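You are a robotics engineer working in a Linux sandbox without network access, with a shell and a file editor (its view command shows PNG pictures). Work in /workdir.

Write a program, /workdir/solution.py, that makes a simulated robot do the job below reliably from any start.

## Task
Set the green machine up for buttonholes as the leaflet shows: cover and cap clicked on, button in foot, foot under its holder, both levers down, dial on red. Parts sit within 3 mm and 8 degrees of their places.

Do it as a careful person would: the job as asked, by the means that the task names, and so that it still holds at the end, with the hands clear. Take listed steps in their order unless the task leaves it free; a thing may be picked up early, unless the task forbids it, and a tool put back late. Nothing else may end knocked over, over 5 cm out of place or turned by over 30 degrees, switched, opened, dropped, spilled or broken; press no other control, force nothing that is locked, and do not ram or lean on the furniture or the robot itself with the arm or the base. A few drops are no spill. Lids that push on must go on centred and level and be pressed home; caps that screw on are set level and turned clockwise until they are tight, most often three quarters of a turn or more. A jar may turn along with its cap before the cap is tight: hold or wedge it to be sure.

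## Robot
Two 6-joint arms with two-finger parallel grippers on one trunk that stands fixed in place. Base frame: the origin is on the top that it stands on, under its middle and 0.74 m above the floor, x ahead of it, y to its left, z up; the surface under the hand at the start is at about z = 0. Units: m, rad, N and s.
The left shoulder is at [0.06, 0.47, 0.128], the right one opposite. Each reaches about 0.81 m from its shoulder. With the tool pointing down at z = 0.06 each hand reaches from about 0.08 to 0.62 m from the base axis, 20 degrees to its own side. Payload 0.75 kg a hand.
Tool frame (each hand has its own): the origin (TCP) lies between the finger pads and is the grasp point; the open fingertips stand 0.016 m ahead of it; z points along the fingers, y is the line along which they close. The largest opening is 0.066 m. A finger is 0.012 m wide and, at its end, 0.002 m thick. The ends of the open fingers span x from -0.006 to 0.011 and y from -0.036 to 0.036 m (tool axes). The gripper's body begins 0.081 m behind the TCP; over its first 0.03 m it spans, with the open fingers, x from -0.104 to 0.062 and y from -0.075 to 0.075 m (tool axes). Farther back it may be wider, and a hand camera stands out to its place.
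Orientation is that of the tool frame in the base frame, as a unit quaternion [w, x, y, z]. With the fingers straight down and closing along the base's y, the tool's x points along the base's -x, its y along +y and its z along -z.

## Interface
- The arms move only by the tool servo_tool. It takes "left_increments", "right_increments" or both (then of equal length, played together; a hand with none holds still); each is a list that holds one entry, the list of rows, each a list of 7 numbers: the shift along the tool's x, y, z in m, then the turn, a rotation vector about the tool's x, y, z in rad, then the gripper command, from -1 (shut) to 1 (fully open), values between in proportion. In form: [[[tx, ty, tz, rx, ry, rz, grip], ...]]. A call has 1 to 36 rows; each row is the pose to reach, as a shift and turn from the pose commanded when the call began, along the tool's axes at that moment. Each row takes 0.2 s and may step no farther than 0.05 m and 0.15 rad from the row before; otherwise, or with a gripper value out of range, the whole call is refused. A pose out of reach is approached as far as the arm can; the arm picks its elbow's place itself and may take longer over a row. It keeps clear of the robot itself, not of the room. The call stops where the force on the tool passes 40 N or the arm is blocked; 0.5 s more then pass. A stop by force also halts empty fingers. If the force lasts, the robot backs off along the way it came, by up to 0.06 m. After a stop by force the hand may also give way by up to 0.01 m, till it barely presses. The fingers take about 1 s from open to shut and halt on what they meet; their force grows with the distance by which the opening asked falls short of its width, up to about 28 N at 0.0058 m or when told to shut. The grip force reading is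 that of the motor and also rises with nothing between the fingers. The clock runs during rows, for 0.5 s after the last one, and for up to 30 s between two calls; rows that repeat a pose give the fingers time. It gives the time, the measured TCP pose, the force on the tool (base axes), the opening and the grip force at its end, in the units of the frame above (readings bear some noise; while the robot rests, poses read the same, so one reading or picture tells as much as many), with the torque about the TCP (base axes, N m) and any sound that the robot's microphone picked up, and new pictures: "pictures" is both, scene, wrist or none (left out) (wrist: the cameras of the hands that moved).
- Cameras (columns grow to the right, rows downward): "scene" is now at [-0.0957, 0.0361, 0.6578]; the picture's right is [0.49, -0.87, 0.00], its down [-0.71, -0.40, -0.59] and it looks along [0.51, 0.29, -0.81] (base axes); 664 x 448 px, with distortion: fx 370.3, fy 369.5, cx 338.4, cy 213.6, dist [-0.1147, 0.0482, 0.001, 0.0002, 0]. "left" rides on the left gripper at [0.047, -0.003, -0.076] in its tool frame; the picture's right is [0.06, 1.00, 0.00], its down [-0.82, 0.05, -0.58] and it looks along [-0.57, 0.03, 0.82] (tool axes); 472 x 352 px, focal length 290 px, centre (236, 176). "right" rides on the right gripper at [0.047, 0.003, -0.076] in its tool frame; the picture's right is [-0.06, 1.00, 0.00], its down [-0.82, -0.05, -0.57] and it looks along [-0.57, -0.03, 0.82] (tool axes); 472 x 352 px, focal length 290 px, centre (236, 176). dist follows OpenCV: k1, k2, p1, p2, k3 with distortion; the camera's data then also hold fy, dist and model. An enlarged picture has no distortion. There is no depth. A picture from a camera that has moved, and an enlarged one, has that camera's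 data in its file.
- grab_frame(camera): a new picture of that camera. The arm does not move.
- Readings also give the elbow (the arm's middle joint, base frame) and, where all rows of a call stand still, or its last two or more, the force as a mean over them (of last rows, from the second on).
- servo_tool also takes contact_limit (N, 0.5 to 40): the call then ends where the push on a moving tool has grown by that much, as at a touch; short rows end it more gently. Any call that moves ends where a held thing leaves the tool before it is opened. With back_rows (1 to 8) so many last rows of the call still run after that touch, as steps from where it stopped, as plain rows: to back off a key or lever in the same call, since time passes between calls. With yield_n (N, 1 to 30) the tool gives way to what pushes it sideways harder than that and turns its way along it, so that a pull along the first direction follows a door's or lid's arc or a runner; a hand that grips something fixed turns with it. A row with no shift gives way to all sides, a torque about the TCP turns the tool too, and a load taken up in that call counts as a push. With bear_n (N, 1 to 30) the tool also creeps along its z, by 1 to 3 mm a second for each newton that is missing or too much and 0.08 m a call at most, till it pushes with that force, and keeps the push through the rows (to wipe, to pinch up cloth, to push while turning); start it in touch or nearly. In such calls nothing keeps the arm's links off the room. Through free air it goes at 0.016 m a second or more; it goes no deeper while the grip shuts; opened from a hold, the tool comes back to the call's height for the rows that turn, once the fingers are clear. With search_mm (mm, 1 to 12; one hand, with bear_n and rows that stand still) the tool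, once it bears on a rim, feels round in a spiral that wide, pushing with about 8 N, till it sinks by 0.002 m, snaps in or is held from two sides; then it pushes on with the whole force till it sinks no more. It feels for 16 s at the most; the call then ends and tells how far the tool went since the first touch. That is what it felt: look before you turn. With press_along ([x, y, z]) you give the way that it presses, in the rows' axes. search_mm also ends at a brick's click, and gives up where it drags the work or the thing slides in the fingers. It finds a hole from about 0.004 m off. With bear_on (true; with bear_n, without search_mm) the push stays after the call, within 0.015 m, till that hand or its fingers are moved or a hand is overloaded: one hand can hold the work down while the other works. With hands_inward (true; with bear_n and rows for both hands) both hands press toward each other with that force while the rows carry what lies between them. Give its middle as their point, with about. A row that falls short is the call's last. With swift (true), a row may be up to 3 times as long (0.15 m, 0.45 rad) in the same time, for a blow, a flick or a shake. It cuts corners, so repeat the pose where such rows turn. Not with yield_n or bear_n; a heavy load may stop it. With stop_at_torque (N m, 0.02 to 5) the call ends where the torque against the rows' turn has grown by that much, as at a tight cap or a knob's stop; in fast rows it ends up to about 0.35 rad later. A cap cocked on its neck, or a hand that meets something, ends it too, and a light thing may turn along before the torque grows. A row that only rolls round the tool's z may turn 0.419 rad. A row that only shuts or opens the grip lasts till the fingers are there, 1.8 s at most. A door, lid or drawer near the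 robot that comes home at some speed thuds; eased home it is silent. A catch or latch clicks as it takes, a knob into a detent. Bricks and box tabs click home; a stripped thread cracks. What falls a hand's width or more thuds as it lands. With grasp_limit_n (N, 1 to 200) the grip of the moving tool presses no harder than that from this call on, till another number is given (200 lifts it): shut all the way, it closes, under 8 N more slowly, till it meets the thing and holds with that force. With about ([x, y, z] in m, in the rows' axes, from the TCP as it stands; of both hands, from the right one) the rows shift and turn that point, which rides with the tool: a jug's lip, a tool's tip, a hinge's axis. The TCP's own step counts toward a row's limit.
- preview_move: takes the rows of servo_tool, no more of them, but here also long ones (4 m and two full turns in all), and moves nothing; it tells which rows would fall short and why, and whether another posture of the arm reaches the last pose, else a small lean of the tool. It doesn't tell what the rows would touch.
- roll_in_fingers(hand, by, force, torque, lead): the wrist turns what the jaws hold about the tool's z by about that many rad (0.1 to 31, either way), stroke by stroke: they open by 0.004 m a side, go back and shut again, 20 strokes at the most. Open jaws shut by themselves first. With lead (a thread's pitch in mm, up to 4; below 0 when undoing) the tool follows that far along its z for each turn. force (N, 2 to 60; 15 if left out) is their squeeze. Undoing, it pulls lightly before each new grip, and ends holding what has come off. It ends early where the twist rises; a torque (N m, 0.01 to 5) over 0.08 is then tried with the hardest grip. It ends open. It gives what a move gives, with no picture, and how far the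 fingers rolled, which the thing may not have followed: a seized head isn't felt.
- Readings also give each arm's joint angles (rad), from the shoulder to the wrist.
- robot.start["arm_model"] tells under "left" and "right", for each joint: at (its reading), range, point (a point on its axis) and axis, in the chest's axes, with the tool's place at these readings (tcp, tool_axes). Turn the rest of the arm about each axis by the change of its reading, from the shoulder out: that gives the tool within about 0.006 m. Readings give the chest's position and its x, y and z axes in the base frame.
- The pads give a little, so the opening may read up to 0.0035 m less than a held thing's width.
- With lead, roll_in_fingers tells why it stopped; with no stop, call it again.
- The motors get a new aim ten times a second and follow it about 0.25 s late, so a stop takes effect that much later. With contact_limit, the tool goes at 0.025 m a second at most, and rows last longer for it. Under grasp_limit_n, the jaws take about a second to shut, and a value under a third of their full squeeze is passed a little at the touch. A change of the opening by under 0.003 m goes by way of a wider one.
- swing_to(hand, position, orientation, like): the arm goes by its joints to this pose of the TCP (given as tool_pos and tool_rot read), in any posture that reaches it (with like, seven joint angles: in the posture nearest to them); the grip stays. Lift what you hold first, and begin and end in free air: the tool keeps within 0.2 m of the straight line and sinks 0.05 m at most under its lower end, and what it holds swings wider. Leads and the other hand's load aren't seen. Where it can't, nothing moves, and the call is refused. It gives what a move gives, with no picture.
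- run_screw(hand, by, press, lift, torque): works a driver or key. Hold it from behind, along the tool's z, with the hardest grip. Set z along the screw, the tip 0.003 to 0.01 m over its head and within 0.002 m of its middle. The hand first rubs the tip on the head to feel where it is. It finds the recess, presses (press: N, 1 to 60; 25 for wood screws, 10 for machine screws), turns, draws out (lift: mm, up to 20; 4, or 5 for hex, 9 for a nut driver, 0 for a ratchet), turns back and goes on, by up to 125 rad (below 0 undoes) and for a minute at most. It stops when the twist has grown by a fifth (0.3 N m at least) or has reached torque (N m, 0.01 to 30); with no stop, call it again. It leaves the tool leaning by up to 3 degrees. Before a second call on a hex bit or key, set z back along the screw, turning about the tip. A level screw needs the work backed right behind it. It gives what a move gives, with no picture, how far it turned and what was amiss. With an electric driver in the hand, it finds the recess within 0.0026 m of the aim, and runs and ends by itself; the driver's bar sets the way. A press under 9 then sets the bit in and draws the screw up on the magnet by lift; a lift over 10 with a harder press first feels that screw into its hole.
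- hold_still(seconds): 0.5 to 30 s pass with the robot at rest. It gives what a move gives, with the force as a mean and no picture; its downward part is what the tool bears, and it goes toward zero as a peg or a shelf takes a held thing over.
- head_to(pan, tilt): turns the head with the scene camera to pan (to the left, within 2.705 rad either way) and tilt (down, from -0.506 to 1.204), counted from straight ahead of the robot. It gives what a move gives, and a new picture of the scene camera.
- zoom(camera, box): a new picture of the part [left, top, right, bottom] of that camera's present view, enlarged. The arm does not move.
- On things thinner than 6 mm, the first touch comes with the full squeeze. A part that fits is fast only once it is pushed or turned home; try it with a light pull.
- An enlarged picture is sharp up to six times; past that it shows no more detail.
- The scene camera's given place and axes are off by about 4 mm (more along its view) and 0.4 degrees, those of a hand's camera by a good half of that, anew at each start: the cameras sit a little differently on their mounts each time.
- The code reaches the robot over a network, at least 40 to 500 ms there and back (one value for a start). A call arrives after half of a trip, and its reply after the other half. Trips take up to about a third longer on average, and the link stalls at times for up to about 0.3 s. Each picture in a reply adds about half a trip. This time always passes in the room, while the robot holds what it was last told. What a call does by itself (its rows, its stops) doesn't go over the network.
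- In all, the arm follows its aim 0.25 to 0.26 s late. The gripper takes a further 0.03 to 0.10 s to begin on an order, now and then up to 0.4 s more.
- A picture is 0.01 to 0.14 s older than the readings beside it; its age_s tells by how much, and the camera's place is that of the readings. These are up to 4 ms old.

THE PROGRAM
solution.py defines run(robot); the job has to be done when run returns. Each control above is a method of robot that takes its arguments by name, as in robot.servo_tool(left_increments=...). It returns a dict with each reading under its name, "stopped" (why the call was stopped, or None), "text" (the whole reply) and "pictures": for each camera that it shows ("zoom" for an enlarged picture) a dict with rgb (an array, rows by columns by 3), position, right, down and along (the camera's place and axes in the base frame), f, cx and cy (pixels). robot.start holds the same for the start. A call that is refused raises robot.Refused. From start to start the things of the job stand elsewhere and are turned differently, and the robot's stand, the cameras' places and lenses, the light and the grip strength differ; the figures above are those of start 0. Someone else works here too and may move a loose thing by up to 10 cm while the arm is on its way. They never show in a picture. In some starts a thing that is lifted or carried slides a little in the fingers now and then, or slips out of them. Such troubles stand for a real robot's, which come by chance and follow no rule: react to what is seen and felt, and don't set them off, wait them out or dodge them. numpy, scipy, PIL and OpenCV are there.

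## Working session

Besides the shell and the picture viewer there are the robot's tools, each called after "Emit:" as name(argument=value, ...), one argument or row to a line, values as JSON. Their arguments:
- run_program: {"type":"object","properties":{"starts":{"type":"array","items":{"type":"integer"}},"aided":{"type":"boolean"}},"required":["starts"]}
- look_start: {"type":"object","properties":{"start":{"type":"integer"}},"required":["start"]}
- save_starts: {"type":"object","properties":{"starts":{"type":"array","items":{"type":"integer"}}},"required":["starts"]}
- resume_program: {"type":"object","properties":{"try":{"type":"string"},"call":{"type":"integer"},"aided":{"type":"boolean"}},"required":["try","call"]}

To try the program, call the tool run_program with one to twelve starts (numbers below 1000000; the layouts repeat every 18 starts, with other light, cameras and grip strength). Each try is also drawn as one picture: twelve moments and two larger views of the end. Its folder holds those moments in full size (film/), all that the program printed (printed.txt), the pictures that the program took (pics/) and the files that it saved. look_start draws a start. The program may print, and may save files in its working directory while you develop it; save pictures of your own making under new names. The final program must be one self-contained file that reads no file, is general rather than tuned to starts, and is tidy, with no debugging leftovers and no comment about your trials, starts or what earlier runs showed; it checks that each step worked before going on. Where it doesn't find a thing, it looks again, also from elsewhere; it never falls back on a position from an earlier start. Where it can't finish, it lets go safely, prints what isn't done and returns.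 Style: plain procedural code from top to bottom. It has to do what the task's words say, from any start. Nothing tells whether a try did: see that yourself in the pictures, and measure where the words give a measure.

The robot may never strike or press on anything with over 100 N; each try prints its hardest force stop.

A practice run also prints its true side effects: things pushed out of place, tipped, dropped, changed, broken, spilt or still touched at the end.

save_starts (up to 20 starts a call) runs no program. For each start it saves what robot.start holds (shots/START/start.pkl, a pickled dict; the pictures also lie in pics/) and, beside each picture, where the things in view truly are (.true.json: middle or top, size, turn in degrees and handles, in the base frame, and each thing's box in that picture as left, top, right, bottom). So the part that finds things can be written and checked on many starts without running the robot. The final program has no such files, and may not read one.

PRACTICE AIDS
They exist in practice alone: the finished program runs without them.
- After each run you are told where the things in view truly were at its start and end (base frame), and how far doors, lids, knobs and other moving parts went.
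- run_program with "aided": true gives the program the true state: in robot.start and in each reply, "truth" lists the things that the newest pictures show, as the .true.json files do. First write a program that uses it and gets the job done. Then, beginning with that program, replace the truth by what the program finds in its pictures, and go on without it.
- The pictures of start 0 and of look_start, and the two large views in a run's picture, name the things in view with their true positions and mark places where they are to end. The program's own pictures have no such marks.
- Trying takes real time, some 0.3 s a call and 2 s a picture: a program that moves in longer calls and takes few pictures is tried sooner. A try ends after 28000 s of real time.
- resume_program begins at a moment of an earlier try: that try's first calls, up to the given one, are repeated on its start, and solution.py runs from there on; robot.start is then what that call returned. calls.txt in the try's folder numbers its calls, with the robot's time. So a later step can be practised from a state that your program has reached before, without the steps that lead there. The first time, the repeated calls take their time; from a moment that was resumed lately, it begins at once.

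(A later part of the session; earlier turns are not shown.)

View /workdir/pics/m.png

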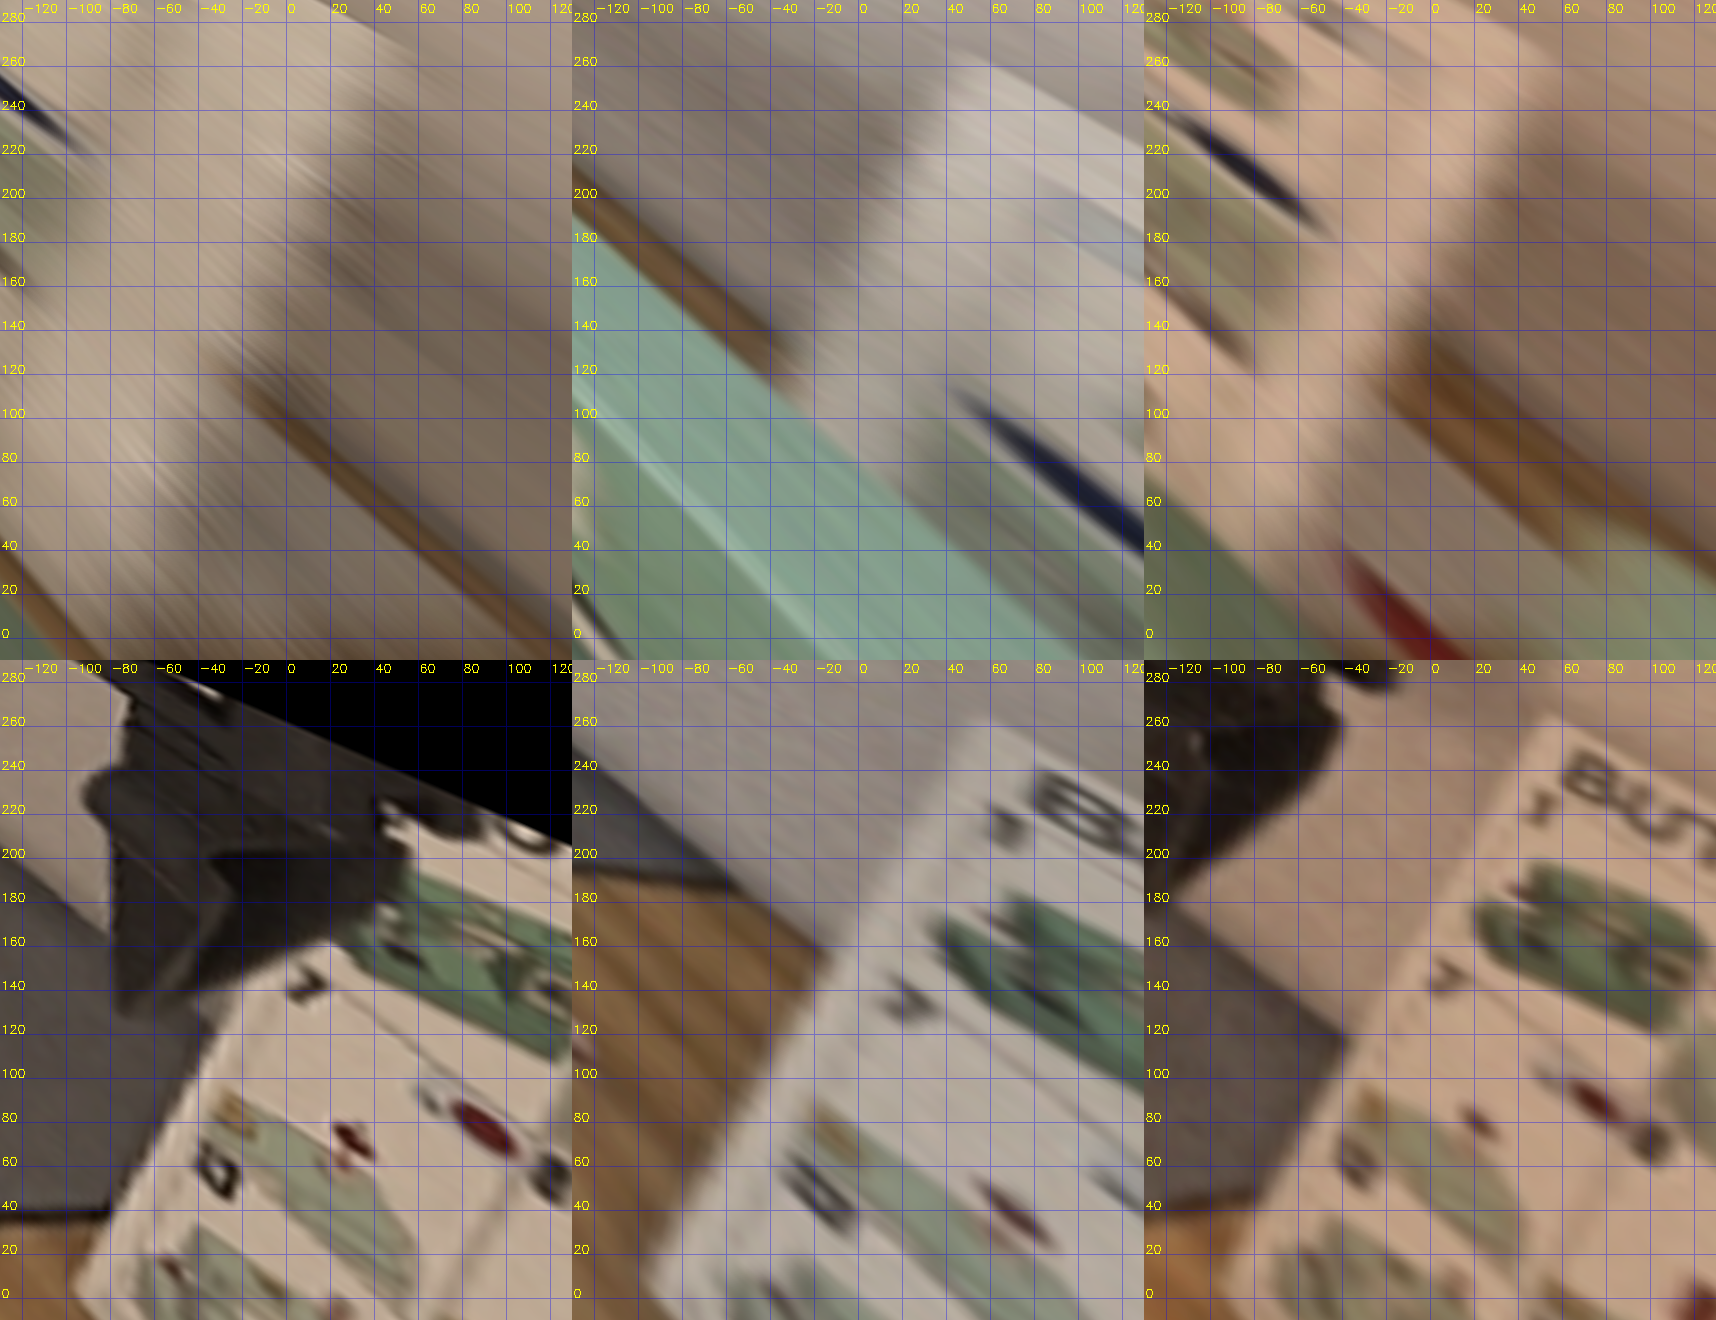

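```bash
cd /workdir && ls -la . src dev runs | head -120
```

```text
.:
total 60
drwxr-xr-x  8 agent agent  4096 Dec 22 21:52 .
drwxr-xr-x 22 root  root   4096 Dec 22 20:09 ..
drwxr-xr-x  2 agent agent  4096 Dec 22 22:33 dev
drwxr-xr-x  2 agent agent  4096 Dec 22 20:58 pics
drwxr-xr-x 25 agent agent  4096 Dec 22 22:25 runs
drwxr-xr-x 20 agent agent  4096 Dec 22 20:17 shots
-rw-r--r--  1 agent agent 20149 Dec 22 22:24 solution.py
drwxr-xr-x  2 agent agent  4096 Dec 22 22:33 src
drwxr-xr-x  3 agent agent  4096 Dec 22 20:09 start0

dev:
total 136
drwxr-xr-x 2 agent agent 4096 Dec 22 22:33 .
drwxr-xr-x 8 agent agent 4096 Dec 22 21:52 ..
-rw-r--r-- 1 agent agent  751 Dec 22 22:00 an1.py
-rw-r--r-- 1 agent agent 3152 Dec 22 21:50 ba0.py
-rw-r--r-- 1 agent agent 2213 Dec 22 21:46 base.py
-rw-r--r-- 1 agent agent 1727 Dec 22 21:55 base2.py
-rw-r--r-- 1 agent agent 2107 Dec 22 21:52 calib.py
-rw-r--r-- 1 agent agent 2471 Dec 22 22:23 cam2.py
-rw-r--r-- 1 agent agent 2114 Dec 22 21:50 cams0.pkl
-rw-r--r-- 1 agent agent 2170 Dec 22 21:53 dv.py
-rw-r--r-- 1 agent agent 2153 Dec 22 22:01 fing.py
-rw-r--r-- 1 agent agent  900 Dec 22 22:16 foot.py
-rw-r--r-- 1 agent agent 2807 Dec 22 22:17 foot2.py
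-rw-r--r-- 1 agent agent  249 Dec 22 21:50 io_.py
-rw-r--r-- 1 agent agent 3719 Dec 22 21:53 mach.pkl
-rw-r--r-- 1 agent agent 2663 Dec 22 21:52 mach.py
-rw-r--r-- 1 agent agent 7563 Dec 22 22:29 mach2.pkl
-rw-r--r-- 1 agent agent 1929 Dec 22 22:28 mach2.py
-rw-r--r-- 1 agent agent 4471 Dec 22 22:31 mach3.pkl
-rw-r--r-- 1 agent agent 4074 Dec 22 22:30 mach3.py
-rw-r--r-- 1 agent agent 4471 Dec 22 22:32 mach4.pkl
-rw-r--r-- 1 agent agent 4350 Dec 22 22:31 mach4.py
-rw-r--r-- 1 agent agent  675 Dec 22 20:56 mont.py
-rw-r--r-- 1 agent agent  530 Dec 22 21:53 o1.py
-rw-r--r-- 1 agent agent  335 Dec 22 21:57 o2.py
-rw-r--r-- 1 agent agent 3883 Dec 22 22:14 parts.py
-rw-r--r-- 1 agent agent 2066 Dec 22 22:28 scenecams.pkl
-rw-r--r-- 1 agent agent  878 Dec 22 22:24 t.py
-rw-r--r-- 1 agent agent 1652 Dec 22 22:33 tiles.py
-rw-r--r-- 1 agent agent 1378 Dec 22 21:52 tri.py

runs:
total 100
drwxr-xr-x 25 agent agent 4096 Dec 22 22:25 .
drwxr-xr-x  8 agent agent 4096 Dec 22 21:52 ..
drwxr-xr-x  4 agent agent 4096 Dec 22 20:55 002_start0
drwxr-xr-x  4 agent agent 4096 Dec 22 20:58 003_start0
drwxr-xr-x  4 agent agent 4096 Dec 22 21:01 004_start1
drwxr-xr-x  4 agent agent 4096 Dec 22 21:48 005_start5
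drwxr-xr-x  4 agent agent 4096 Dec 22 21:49 005_start6
drwxr-xr-x  4 agent agent 4096 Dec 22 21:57 006_start0
drwxr-xr-x  4 agent agent 4096 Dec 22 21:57 006_start13
drwxr-xr-x  4 agent agent 4096 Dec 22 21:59 007_start0
drwxr-xr-x  4 agent agent 4096 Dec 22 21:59 007_start13
drwxr-xr-x  4 agent agent 4096 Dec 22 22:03 008_start15
drwxr-xr-x  4 agent agent 4096 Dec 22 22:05 008_start4
drwxr-xr-x  4 agent agent 4096 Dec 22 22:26 009_start0
drwxr-xr-x  4 agent agent 4096 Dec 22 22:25 009_start1
drwxr-xr-x  4 agent agent 4096 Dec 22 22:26 009_start12
drwxr-xr-x  4 agent agent 4096 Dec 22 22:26 009_start15
drwxr-xr-x  4 agent agent 4096 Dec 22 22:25 009_start16
drwxr-xr-x  4 agent agent 4096 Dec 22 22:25 009_start17
drwxr-xr-x  4 agent agent 4096 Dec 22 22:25 009_start2
drwxr-xr-x  4 agent agent 4096 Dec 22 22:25 009_start3
drwxr-xr-x  4 agent agent 4096 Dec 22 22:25 009_start5
drwxr-xr-x  4 agent agent 4096 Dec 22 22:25 009_start6
drwxr-xr-x  4 agent agent 4096 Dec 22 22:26 009_start7
drwxr-xr-x  4 agent agent 4096 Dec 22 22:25 009_start8

src:
total 44
drwxr-xr-x 2 agent agent  4096 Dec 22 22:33 .
drwxr-xr-x 8 agent agent  4096 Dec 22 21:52 ..
-rw-r--r-- 1 agent agent  1670 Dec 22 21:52 a_geom.py
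-rw-r--r-- 1 agent agent 14567 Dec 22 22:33 b_edges.py
-rw-r--r-- 1 agent agent  2084 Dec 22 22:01 c_kin.py
-rw-r--r-- 1 agent agent  5424 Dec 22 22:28 d_parts.py
-rw-r--r-- 1 agent agent  3233 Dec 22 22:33 e_machine.py
```

```bash
cd /workdir && cat src/a_geom.py src/b_edges.py src/c_kin.py
```

```text
"""Sets the green sewing machine up for buttonholes, in the order of its leaflet.

Every thing is known by a small model of its edges. Fitting these models to the pictures tells
where the things are, where the hand truly is and how a part lies in the fingers.
Shapes are given in mm, all else in m and rad; poses are 4 x 4 matrices.
"""
import cv2
import numpy as np
from scipy.spatial.transform import Rotation

MM = 0.001
DEG = np.pi / 180
X, Y, Z = np.eye(3)


# ---------------------------------------------------------------- poses

def unit(v):
    v = np.asarray(v, float)
    return v / np.maximum(np.linalg.norm(v, axis=-1, keepdims=True), 1e-12)


def pose(place=(0, 0, 0), turn=(0, 0, 0)):
    """The pose with this place and this turn (a matrix or a rotation vector)."""
    turn = np.asarray(turn, float)
    T = np.eye(4)
    T[:3, :3] = turn if turn.ndim == 2 else cv2.Rodrigues(turn)[0]
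    T[:3, 3] = place
    return T


def inv(T):
    return pose(-T[:3, :3].T @ T[:3, 3], T[:3, :3].T)


def apply(T, points):
    return np.asarray(points, float) @ T[:3, :3].T + T[:3, 3]


def turn_of(T):
    return Rotation.from_matrix(T[:3, :3]).as_rotvec()


def yaw_of(T):
    return np.arctan2(T[1, 0] - T[0, 1], T[0, 0] + T[1, 1])


def wrap(angle):
    return (angle + np.pi) % (2 * np.pi) - np.pi


def shifted(T, by):
    return pose(by) @ T


def turned(T, by, about):
    return pose(about, by) @ pose(-np.asarray(about)) @ T


def tool_axes(heading, lean=0.0):
    """Fingers down, the hand's camera facing heading, the fingertips leant that way by lean."""
    return (pose(turn=Z * heading) @ pose(turn=-Y * lean))[:3, :3] @ np.diag([-1.0, 1.0, -1.0])


# ---------------------------------------------------------------- edge models
# A row of a model: point, tangent, direction to the inside, outward normal of the face that has
# to be seen (or 0), the change of colour from outside to inside (or 0: any), radius of a limb.

ANY = (0, 0, 0)
DARK = (-0.58, -0.58, -0.58)
LIGHT = (0.58, 0.58, 0.58)
RED = (0.75, -0.55, -0.35)
CREAM = (0.95, -0.1, 0.1)
BLUE = (-0.7, 0.0, 0.7)
YELLOW = (0.3, 0.1, -0.9)
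LABEL = (-0.2, -0.8, 0.55)


def edge_rows(points, tangents, inside, face, tone, limb=0.0):
    n = len(points)
    columns = [np.asarray(points) * MM, unit(tangents), unit(inside), face, tone]
    return np.column_stack([np.broadcast_to(c, (n, 3)) for c in columns] + [np.full(n, limb * MM)])


def line(a, b, inside, face=Z, tone=ANY, step=2.5):
    a, b = np.array(a, float), np.array(b, float)
    n = max(2, int(np.linalg.norm(b - a) / step))
    return edge_rows(a + np.outer((np.arange(n) + 0.5) / n, b - a), b - a, inside, face, tone)


def circle(centre, radius, tone=ANY, face=Z, span=(0, 360), n=None):
    """A level circle; with face 'out' or 'in' it is seen only where its wall faces the camera."""
    n = n or int(np.clip(radius * 3.5, 14, 56) * (span[1] - span[0]) / 360 + 1)
    a = (span[0] + (np.arange(n) + 0.5) / n * (span[1] - span[0])) * DEG
    out = np.column_stack([np.cos(a), np.sin(a), 0 * a])
    if isinstance(face, str):
        face = out if face == 'out' else -out
    return edge_rows(np.asarray(centre) + radius * out, np.cross(Z, out), -out, face, tone)


def rectangle(low, high, tone=ANY, corner=0.5, step=2.5, face=None):
    """The sides of a rectangle that is level or faces the robot, less its corners."""
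    low, high = np.array(low, float), np.array(high, float)
    flat = int(np.argmin(high - low))
    face = (Z if flat == 2 else -X) if face is None else face
    rows = []
    for along in {0, 1, 2} - {flat}:
        across = 3 - flat - along
        for at, sign in ((low, 1), (high, -1)):
            a, b = at.copy(), at.copy()
            a[along], b[along] = low[along] + corner, high[along] - corner
            rows.append(line(a, b, sign * np.eye(3)[across], face, tone, step))
    return np.vstack(rows)


def limbs(centre, low, high, radius, tone=ANY, step=2.5):
    """The two outlines of an upright cylinder."""
    n = max(2, int((high - low) / step))
    points = [(*centre, z) for z in low + (np.arange(n) + 0.5) / n * (high - low)]
    return np.vstack([edge_rows(points, Z, X, ANY, tone, side * radius) for side in (1, -1)])


def moved(edges, T):
    edges = edges.copy()
    edges[:, 0:3] = apply(T, edges[:, 0:3])
    for k in (3, 6, 9):
        edges[:, k:k + 3] = edges[:, k:k + 3] @ T[:3, :3].T
    return edges


def disc(centre, radius, tone=ANY, span=(0, 360)):
    """A circle that faces the robot; its angles count from the top."""
    return moved(circle((0, 0, 0), radius, tone, span=span), pose(np.array(centre) * MM, -Y * np.pi / 2))


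def box(x, y, z):
    return np.array([[x[0], y[0], z[0]], [x[1], y[1], z[1]]], float) * MM


def drum(radius, low, high, centre=(0, 0)):
    return np.array([*centre, radius, low, high], float) * MM


def model(edges, boxes=(), drums=()):
    """Edges, with the boxes and upright cylinders that make up the thing's bulk."""
    return {'edges': np.vstack(edges), 'boxes': list(boxes), 'drums': list(drums)}


def hidden(shape, points, eye):
    """Which points the shape hides from the eye, all in the shape's own frame."""
    ray = eye - points
    ray[np.abs(ray) < 1e-9] = 1e-9
    skin, least = 0.6 * MM, 1.5 * MM / np.linalg.norm(ray, axis=1)
    out = np.zeros(len(points), bool)
    for low, high in shape['boxes']:
        a, b = (low + skin - points) / ray, (high - skin - points) / ray
        out |= np.minimum(np.maximum(a, b).min(1), 1) - np.maximum(np.minimum(a, b).max(1), 0) > least
    for cx, cy, radius, low, high in shape['drums']:
        off = points[:, :2] - (cx, cy)
        square = (ray[:, :2] ** 2).sum(1)
        middle = -(off * ray[:, :2]).sum(1) / square
        half = np.sqrt(np.maximum(middle ** 2 - ((off ** 2).sum(1) - (radius - skin) ** 2) / square, 0))
        a, b = (low + skin - points[:, 2]) / ray[:, 2], (high - skin - points[:, 2]) / ray[:, 2]
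        enter = np.maximum(np.maximum(middle - half, np.minimum(a, b)), 0)
        out |= np.minimum(np.minimum(middle + half, np.maximum(a, b)), 1) - enter > least
    return out


# ---------------------------------------------------------------- fitting models to pictures
# A view holds a picture, its lens, the camera's pose and the things that may stand in the way.

def make_view(picture, camera):
    rgb, f, centre = picture['rgb'], picture['f'], np.array([picture['cx'], picture['cy']]) - 0.5
    if picture.get('dist') is not None:
        lens, plain = (np.array([[f, 0, centre[0]], [0, fy, centre[1]], [0, 0, 1]]) for fy in (picture['fy'], f))
        rgb = cv2.undistort(rgb, lens, np.array(picture['dist'], float), None, plain)
    return {'rgb': rgb, 'log': np.log(rgb.astype(np.float32) + 24), 'camera': camera, 'f': f, 'centre': centre,
            'screens': [], 'mask': None, 'cache': {}}


def camera_of(picture):
    axes = np.column_stack([picture['right'], picture['down'], picture['along']])
    return pose(picture['position'], Rotation.from_matrix(axes).as_matrix())


def project(view, points):
    d = apply(inv(view['camera']), points)
    return view['centre'] + view['f'] * d[..., :2] / np.maximum(d[..., 2:], 1e-3)


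def on_level(view, pixels, height):
    """The points at this height that the pixels show."""
    flat = (np.asarray(pixels, float) - view['centre']) / view['f']
    ray = np.concatenate([flat, np.ones_like(flat[..., :1])], -1) @ view['camera'][:3, :3].T
    eye = view['camera'][:3, 3]
    return eye + ray * ((height - eye[2]) / np.minimum(ray[..., 2:], -1e-6))


def in_sight(view, pixels, margin=3):
    h, w = view['rgb'].shape[:2]
    ok = ((pixels > margin) & (pixels < (w - 1 - margin, h - 1 - margin))).all(1)
    if view['mask'] is not None:
        ok[ok] = view['mask'][pixels[ok, 1].astype(int), pixels[ok, 0].astype(int)] == 0
    return ok


def outline(view, shape, T):
    """The edge points that the view should show: in space, in the picture, their normals, their tones."""
    e = shape['edges']
    eye = apply(inv(T), view['camera'][:3, 3])
    points, inside = e[:, 0:3].copy(), e[:, 6:9].copy()
    limb = e[:, 15] != 0
    side = unit(np.cross(e[limb, 3:6], eye - points[limb])) * e[limb, 15:]
    points[limb] += side
    inside[limb] = -unit(side)
    facing = (e[:, 9:12] * unit(eye - points)).sum(1)
    ok = ((facing > 0.12) | ~e[:, 9:12].any(1)) & ~hidden(shape, points, eye)
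    world = apply(T, points)
    for other, place in view['screens']:
        if other is not shape:
            ok &= ~hidden(other, apply(inv(place), world), apply(inv(place), view['camera'][:3, 3]))
    pixels = project(view, world)
    along = unit(project(view, apply(T, points + 1e-4 * e[:, 3:6])) - pixels)
    normals = along[:, ::-1] * (1, -1)
    normals *= np.where(((project(view, apply(T, points + 1e-4 * inside)) - pixels) * normals).sum(1) < 0, -1, 1)[:, None]
    ok &= in_sight(view, pixels) & (apply(inv(view['camera']), world)[:, 2] > 0.02)
    return world[ok], pixels[ok], normals[ok], e[ok, 12:15]


def slopes(view, shrink):
    """The picture's colour gradients, at a fraction of its size."""
    if shrink not in view['cache']:
        image = cv2.GaussianBlur(view['log'], (0, 0), 0.9 * shrink)[::shrink, ::shrink]
        view['cache'][shrink] = [cv2.Sobel(image, cv2.CV_32F, *d, scale=0.125) for d in ((1, 0), (0, 1))]
    return view['cache'][shrink]


def strength(across, along, tone):
    """How much of an edge of that tone the gradients across and along it show."""
    any_tone = ~tone.any(-1)
    plain = np.sqrt((across ** 2).sum(-1))
    return (np.where(any_tone, 0.8 * plain, (across * tone).sum(-1))
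            - 0.7 * np.sqrt((along ** 2).sum(-1)) * np.where(any_tone, 1.0, 0.6))


def shift_scores(view, shape, T, reach, shrink):
    """How well the outline matches when it is shifted by up to reach pixels."""
    _, pixels, normals, tones = outline(view, shape, T)
    n = int(np.ceil(reach / shrink))
    if len(pixels) < 8:
        return np.zeros((2 * n + 1, 2 * n + 1))
    key = (shrink, n)
    if key not in view['cache']:
        view['cache'][key] = [cv2.copyMakeBorder(g, n, n + 1, n, n + 1, cv2.BORDER_CONSTANT) for g in slopes(view, shrink)]
    gx, gy = view['cache'][key]
    total = np.zeros((2 * n + 1, 2 * n + 1), np.float32)
    chosen = np.linspace(0, len(pixels) - 1, min(len(pixels), 160)).astype(int)
    for (u, v), (a, b), tone in zip(np.round(pixels[chosen] / shrink).astype(int),
                                    normals[chosen].astype(np.float32), tones[chosen].astype(np.float32)):
        wx, wy = gx[v:v + 2 * n + 1, u:u + 2 * n + 1], gy[v:v + 2 * n + 1, u:u + 2 * n + 1]
        s = np.maximum(strength(wx * a + wy * b, wy * a - wx * b, tone), 0)
        total += s / (s + 0.035)
    return total / len(chosen)


def nearest_edges(view, pixels, normals, tones, reach):
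    """The way from each point along its normal to the best edge, and how clear that edge is."""
    steps = np.arange(-reach - 1, reach + 1.01, 0.5, dtype=np.float32)
    grid = (pixels[:, None] + steps[None, :, None] * normals[:, None]).astype(np.float32)
    gx, gy = (cv2.remap(g, grid[..., 0], grid[..., 1], cv2.INTER_CUBIC) for g in slopes(view, 1))
    a, b = normals[:, 0, None, None], normals[:, 1, None, None]
    s = strength(gx * a + gy * b, gy * a - gx * b, tones[:, None])
    peak = (s[:, 1:-1] >= s[:, :-2]) & (s[:, 1:-1] >= s[:, 2:]) & (s[:, 1:-1] > 0)
    clear = np.where(peak, s[:, 1:-1] / (np.abs(s[:, 1:-1]) + 0.025), 0)
    best = np.argmax(clear * np.exp(-0.5 * (steps[1:-1] / reach) ** 2), 1)
    i = np.arange(len(best))
    before, at, after = s[i, best], s[i, best + 1], s[i, best + 2]
    way = steps[best + 1] + 0.25 * np.clip((after - before) / np.maximum(2 * at - before - after, 1e-6), -1, 1)
    return way, clear[i, best]


def freedoms(about, shift, turn, axes=np.eye(3)):
    """Ways in which a pose may be off: columns of shift and turn, one standard deviation each."""
    shift, turn = np.broadcast_to(shift, 3), np.broadcast_to(turn, 3)
    columns = [np.r_[a * s, 0, 0, 0] for a, s in zip(axes.T, shift) if s]
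    columns += [np.r_[np.cross(about, a), a] * t for a, t in zip(axes.T, turn) if t]
    return np.array(columns).T


def pixel_motion(view, world, free):
    """How the pixels of these points move with each freedom."""
    moves = free[:3].T[None] + np.cross(free[3:].T[None], world[:, None])
    moves = moves @ view['camera'][:3, :3]
    d = apply(inv(view['camera']), world)[:, None]
    return view['f'] * (moves[..., :2] - moves[..., 2:] * d[..., :2] / d[..., 2:]) / d[..., 2:]


def displaced(T, twist):
    """The pose after a small motion, which is carried out about the pose's own origin."""
    place = T[:3, 3]
    return shifted(turned(T, twist[3:], place), twist[:3] + np.cross(twist[3:], place))


def refine(views, shape, T, free, start=None, reaches=(6, 4, 3, 2, 2)):
    """Draws the model onto the edges near it. Gives its pose, the share of its edges that were met, and
    the freedoms that are left."""
    x = np.zeros(free.shape[1]) if start is None else start.copy()
    met, normal_matrix = 0.0, np.eye(len(x))
    for reach in reaches:
        rows, ways, clears = [], [], []
        for view in views:
            world, pixels, normals, tones = outline(view, shape, displaced(T, free @ x))
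            if len(world):
                way, clear = nearest_edges(view, pixels, normals, tones, reach)
                rows.append((pixel_motion(view, world, free) * normals[:, None]).sum(-1))
                ways.append(way)
                clears.append(clear)
        if sum(map(len, ways)) < 10:
            return T, 0.0, free
        J, way, clear = np.vstack(rows), np.concatenate(ways), np.concatenate(clears)
        step = np.zeros(len(x))
        for scale in (reach / 2, reach / 3, reach / 4, reach / 4):
            weight = clear ** 2 / (1 + ((way - J @ step) / scale) ** 2) ** 2 / max(1.0, reach / 2) ** 2
            normal_matrix = (J.T * weight) @ J + np.eye(len(x))
            step = np.linalg.solve(normal_matrix, (J.T * weight) @ way - x)
        x += step
        met = float(np.mean(np.minimum(clear / 0.45, 1) * np.exp(-0.5 * ((way - J @ step) / 0.9) ** 2)))
    return displaced(T, free @ x), met, free @ np.linalg.cholesky(np.linalg.inv(normal_matrix))


def fit(view, shape, T, free, reach, guesses=None, tries=3):
    """Seeks the model within reach pixels of its pose, or of several guesses at it, and refines the best finds.
    A guess is a pose and a start among the freedoms."""
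    shrink = int(np.clip(round(reach / 14), 1, 4))
    finds = []
    for guess, start in guesses or [(T, np.zeros(free.shape[1]))]:
        scores = shift_scores(view, shape, displaced(guess, free @ start), reach, shrink)
        tops = (scores == cv2.dilate(scores, np.ones((5, 5)))) & (scores > 0.85 * scores.max())
        for v, u in np.argwhere(tops):
            finds.append((-scores[v, u], len(finds), guess, start, (np.array([u, v]) - len(scores) // 2) * shrink))
    best = (T, 0.0, free)
    for _, _, guess, start, shift in sorted(finds)[:tries]:
        middle = outline(view, shape, displaced(guess, free @ start))[0].mean(0, keepdims=True)
        motion = pixel_motion(view, middle, free)[0]
        start = start + motion @ np.linalg.solve(motion.T @ motion + 0.01 * np.eye(2), shift)
        found = refine([view], shape, guess, free, start, (3 + 2 * shrink, 3 + shrink, 4, 3, 3, 2, 2))
        best = max(best, found, key=lambda f: f[1])
    return best


def spread(view, shape, T, free, most=15):
    """Starts among the freedoms that cover the changes of the outline's form, which no shift makes up for."""
    world = outline(view, shape, T)[0]
    starts = [np.zeros(free.shape[1])]
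    if len(world) >= 8:
        motion = pixel_motion(view, world, free)
        form = (motion - motion.mean(0)).transpose(0, 2, 1).reshape(-1, free.shape[1]) / np.sqrt(len(world))
        _, sizes, ways = np.linalg.svd(form, full_matrices=False)
        for size, way in zip(sizes[:2], ways):
            n = min(int(size * 2 / 3.5), 2)
            starts = [s + way * k * 4.0 / (2 * n + 1) for s in starts for k in range(-n, n + 1)]
    return [(T, s) for s in sorted(starts, key=np.linalg.norm)[:most]]


# ---------------------------------------------------------------- the arms' geometry

UPPER_ARM, FOREARM, HAND, ELBOW_SET = 0.30585, 0.3, 0.1997, 0.1959
JOINT_LOW = np.array([-3.054, -1.815, 0.30, -3.054, -1.832, -3.054])
JOINT_HIGH = np.array([3.054, 1.221, 3.106, 3.054, 2.199, 3.054])
SHOULDER = {'left': np.array([0.06, 0.47, 0.128]), 'right': np.array([0.06, -0.47, 0.128])}
MIRROR = {'left': np.array([-1, 1, 1, -1, 1, -1]), 'right': np.ones(6)}
OTHER = {'left': 'right', 'right': 'left'}


def links(hand, q):
    """The frames of the six joints (each turns about its z or y) and, last, of the tool."""
    frames = [pose(SHOULDER[hand], Z * q[0])]
    elbow = UPPER_ARM * np.array([np.sin(ELBOW_SET), 0, np.cos(ELBOW_SET)])
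    for place, turn in ((0, Y * q[1]), (elbow, Y * q[2]), (0, Z * q[3]), (Z * FOREARM, Y * q[4]), (0, Z * q[5])):
        frames.append(frames[-1] @ pose(place, turn))
    return frames + [frames[-1] @ pose(Z * HAND)]


def joint_twists(hand, q):
    """How the tool moves with each joint: columns of shift (at the base's origin) and turn."""
    frames = links(hand, q)[:6]
    axes = [frame[:3, k] for frame, k in zip(frames, (2, 1, 1, 2, 1, 2))]
    return np.array([np.r_[np.cross(frame[:3, 3], axis), axis] for frame, axis in zip(frames, axes)]).T


def joints_for(hand, T):
    """The joint angles for a tool pose, elbow up and wrist bent forward; None if it is too far."""
    wrist = T[:3, 3] - HAND * T[:3, 2] - SHOULDER[hand]
    out, far = np.hypot(wrist[0], wrist[1]), np.linalg.norm(wrist)
    cosine = (far ** 2 - UPPER_ARM ** 2 - FOREARM ** 2) / (2 * UPPER_ARM * FOREARM)
    if abs(cosine) > 1:
        return None
    bend = np.arccos(cosine)
    upper = np.arctan2(out, wrist[2]) - np.arctan2(FOREARM * np.sin(bend), UPPER_ARM + FOREARM * cosine)
    q = [np.arctan2(wrist[1], wrist[0]), upper - ELBOW_SET, bend + ELBOW_SET]
    R = (pose(turn=Z * q[0]) @ pose(turn=Y * (q[1] + q[2])))[:3, :3].T @ T[:3, :3]
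    return np.array(q + [np.arctan2(R[1, 2], R[0, 2]), np.arccos(np.clip(R[2, 2], -1, 1)), np.arctan2(R[2, 1], -R[2, 0])])
```

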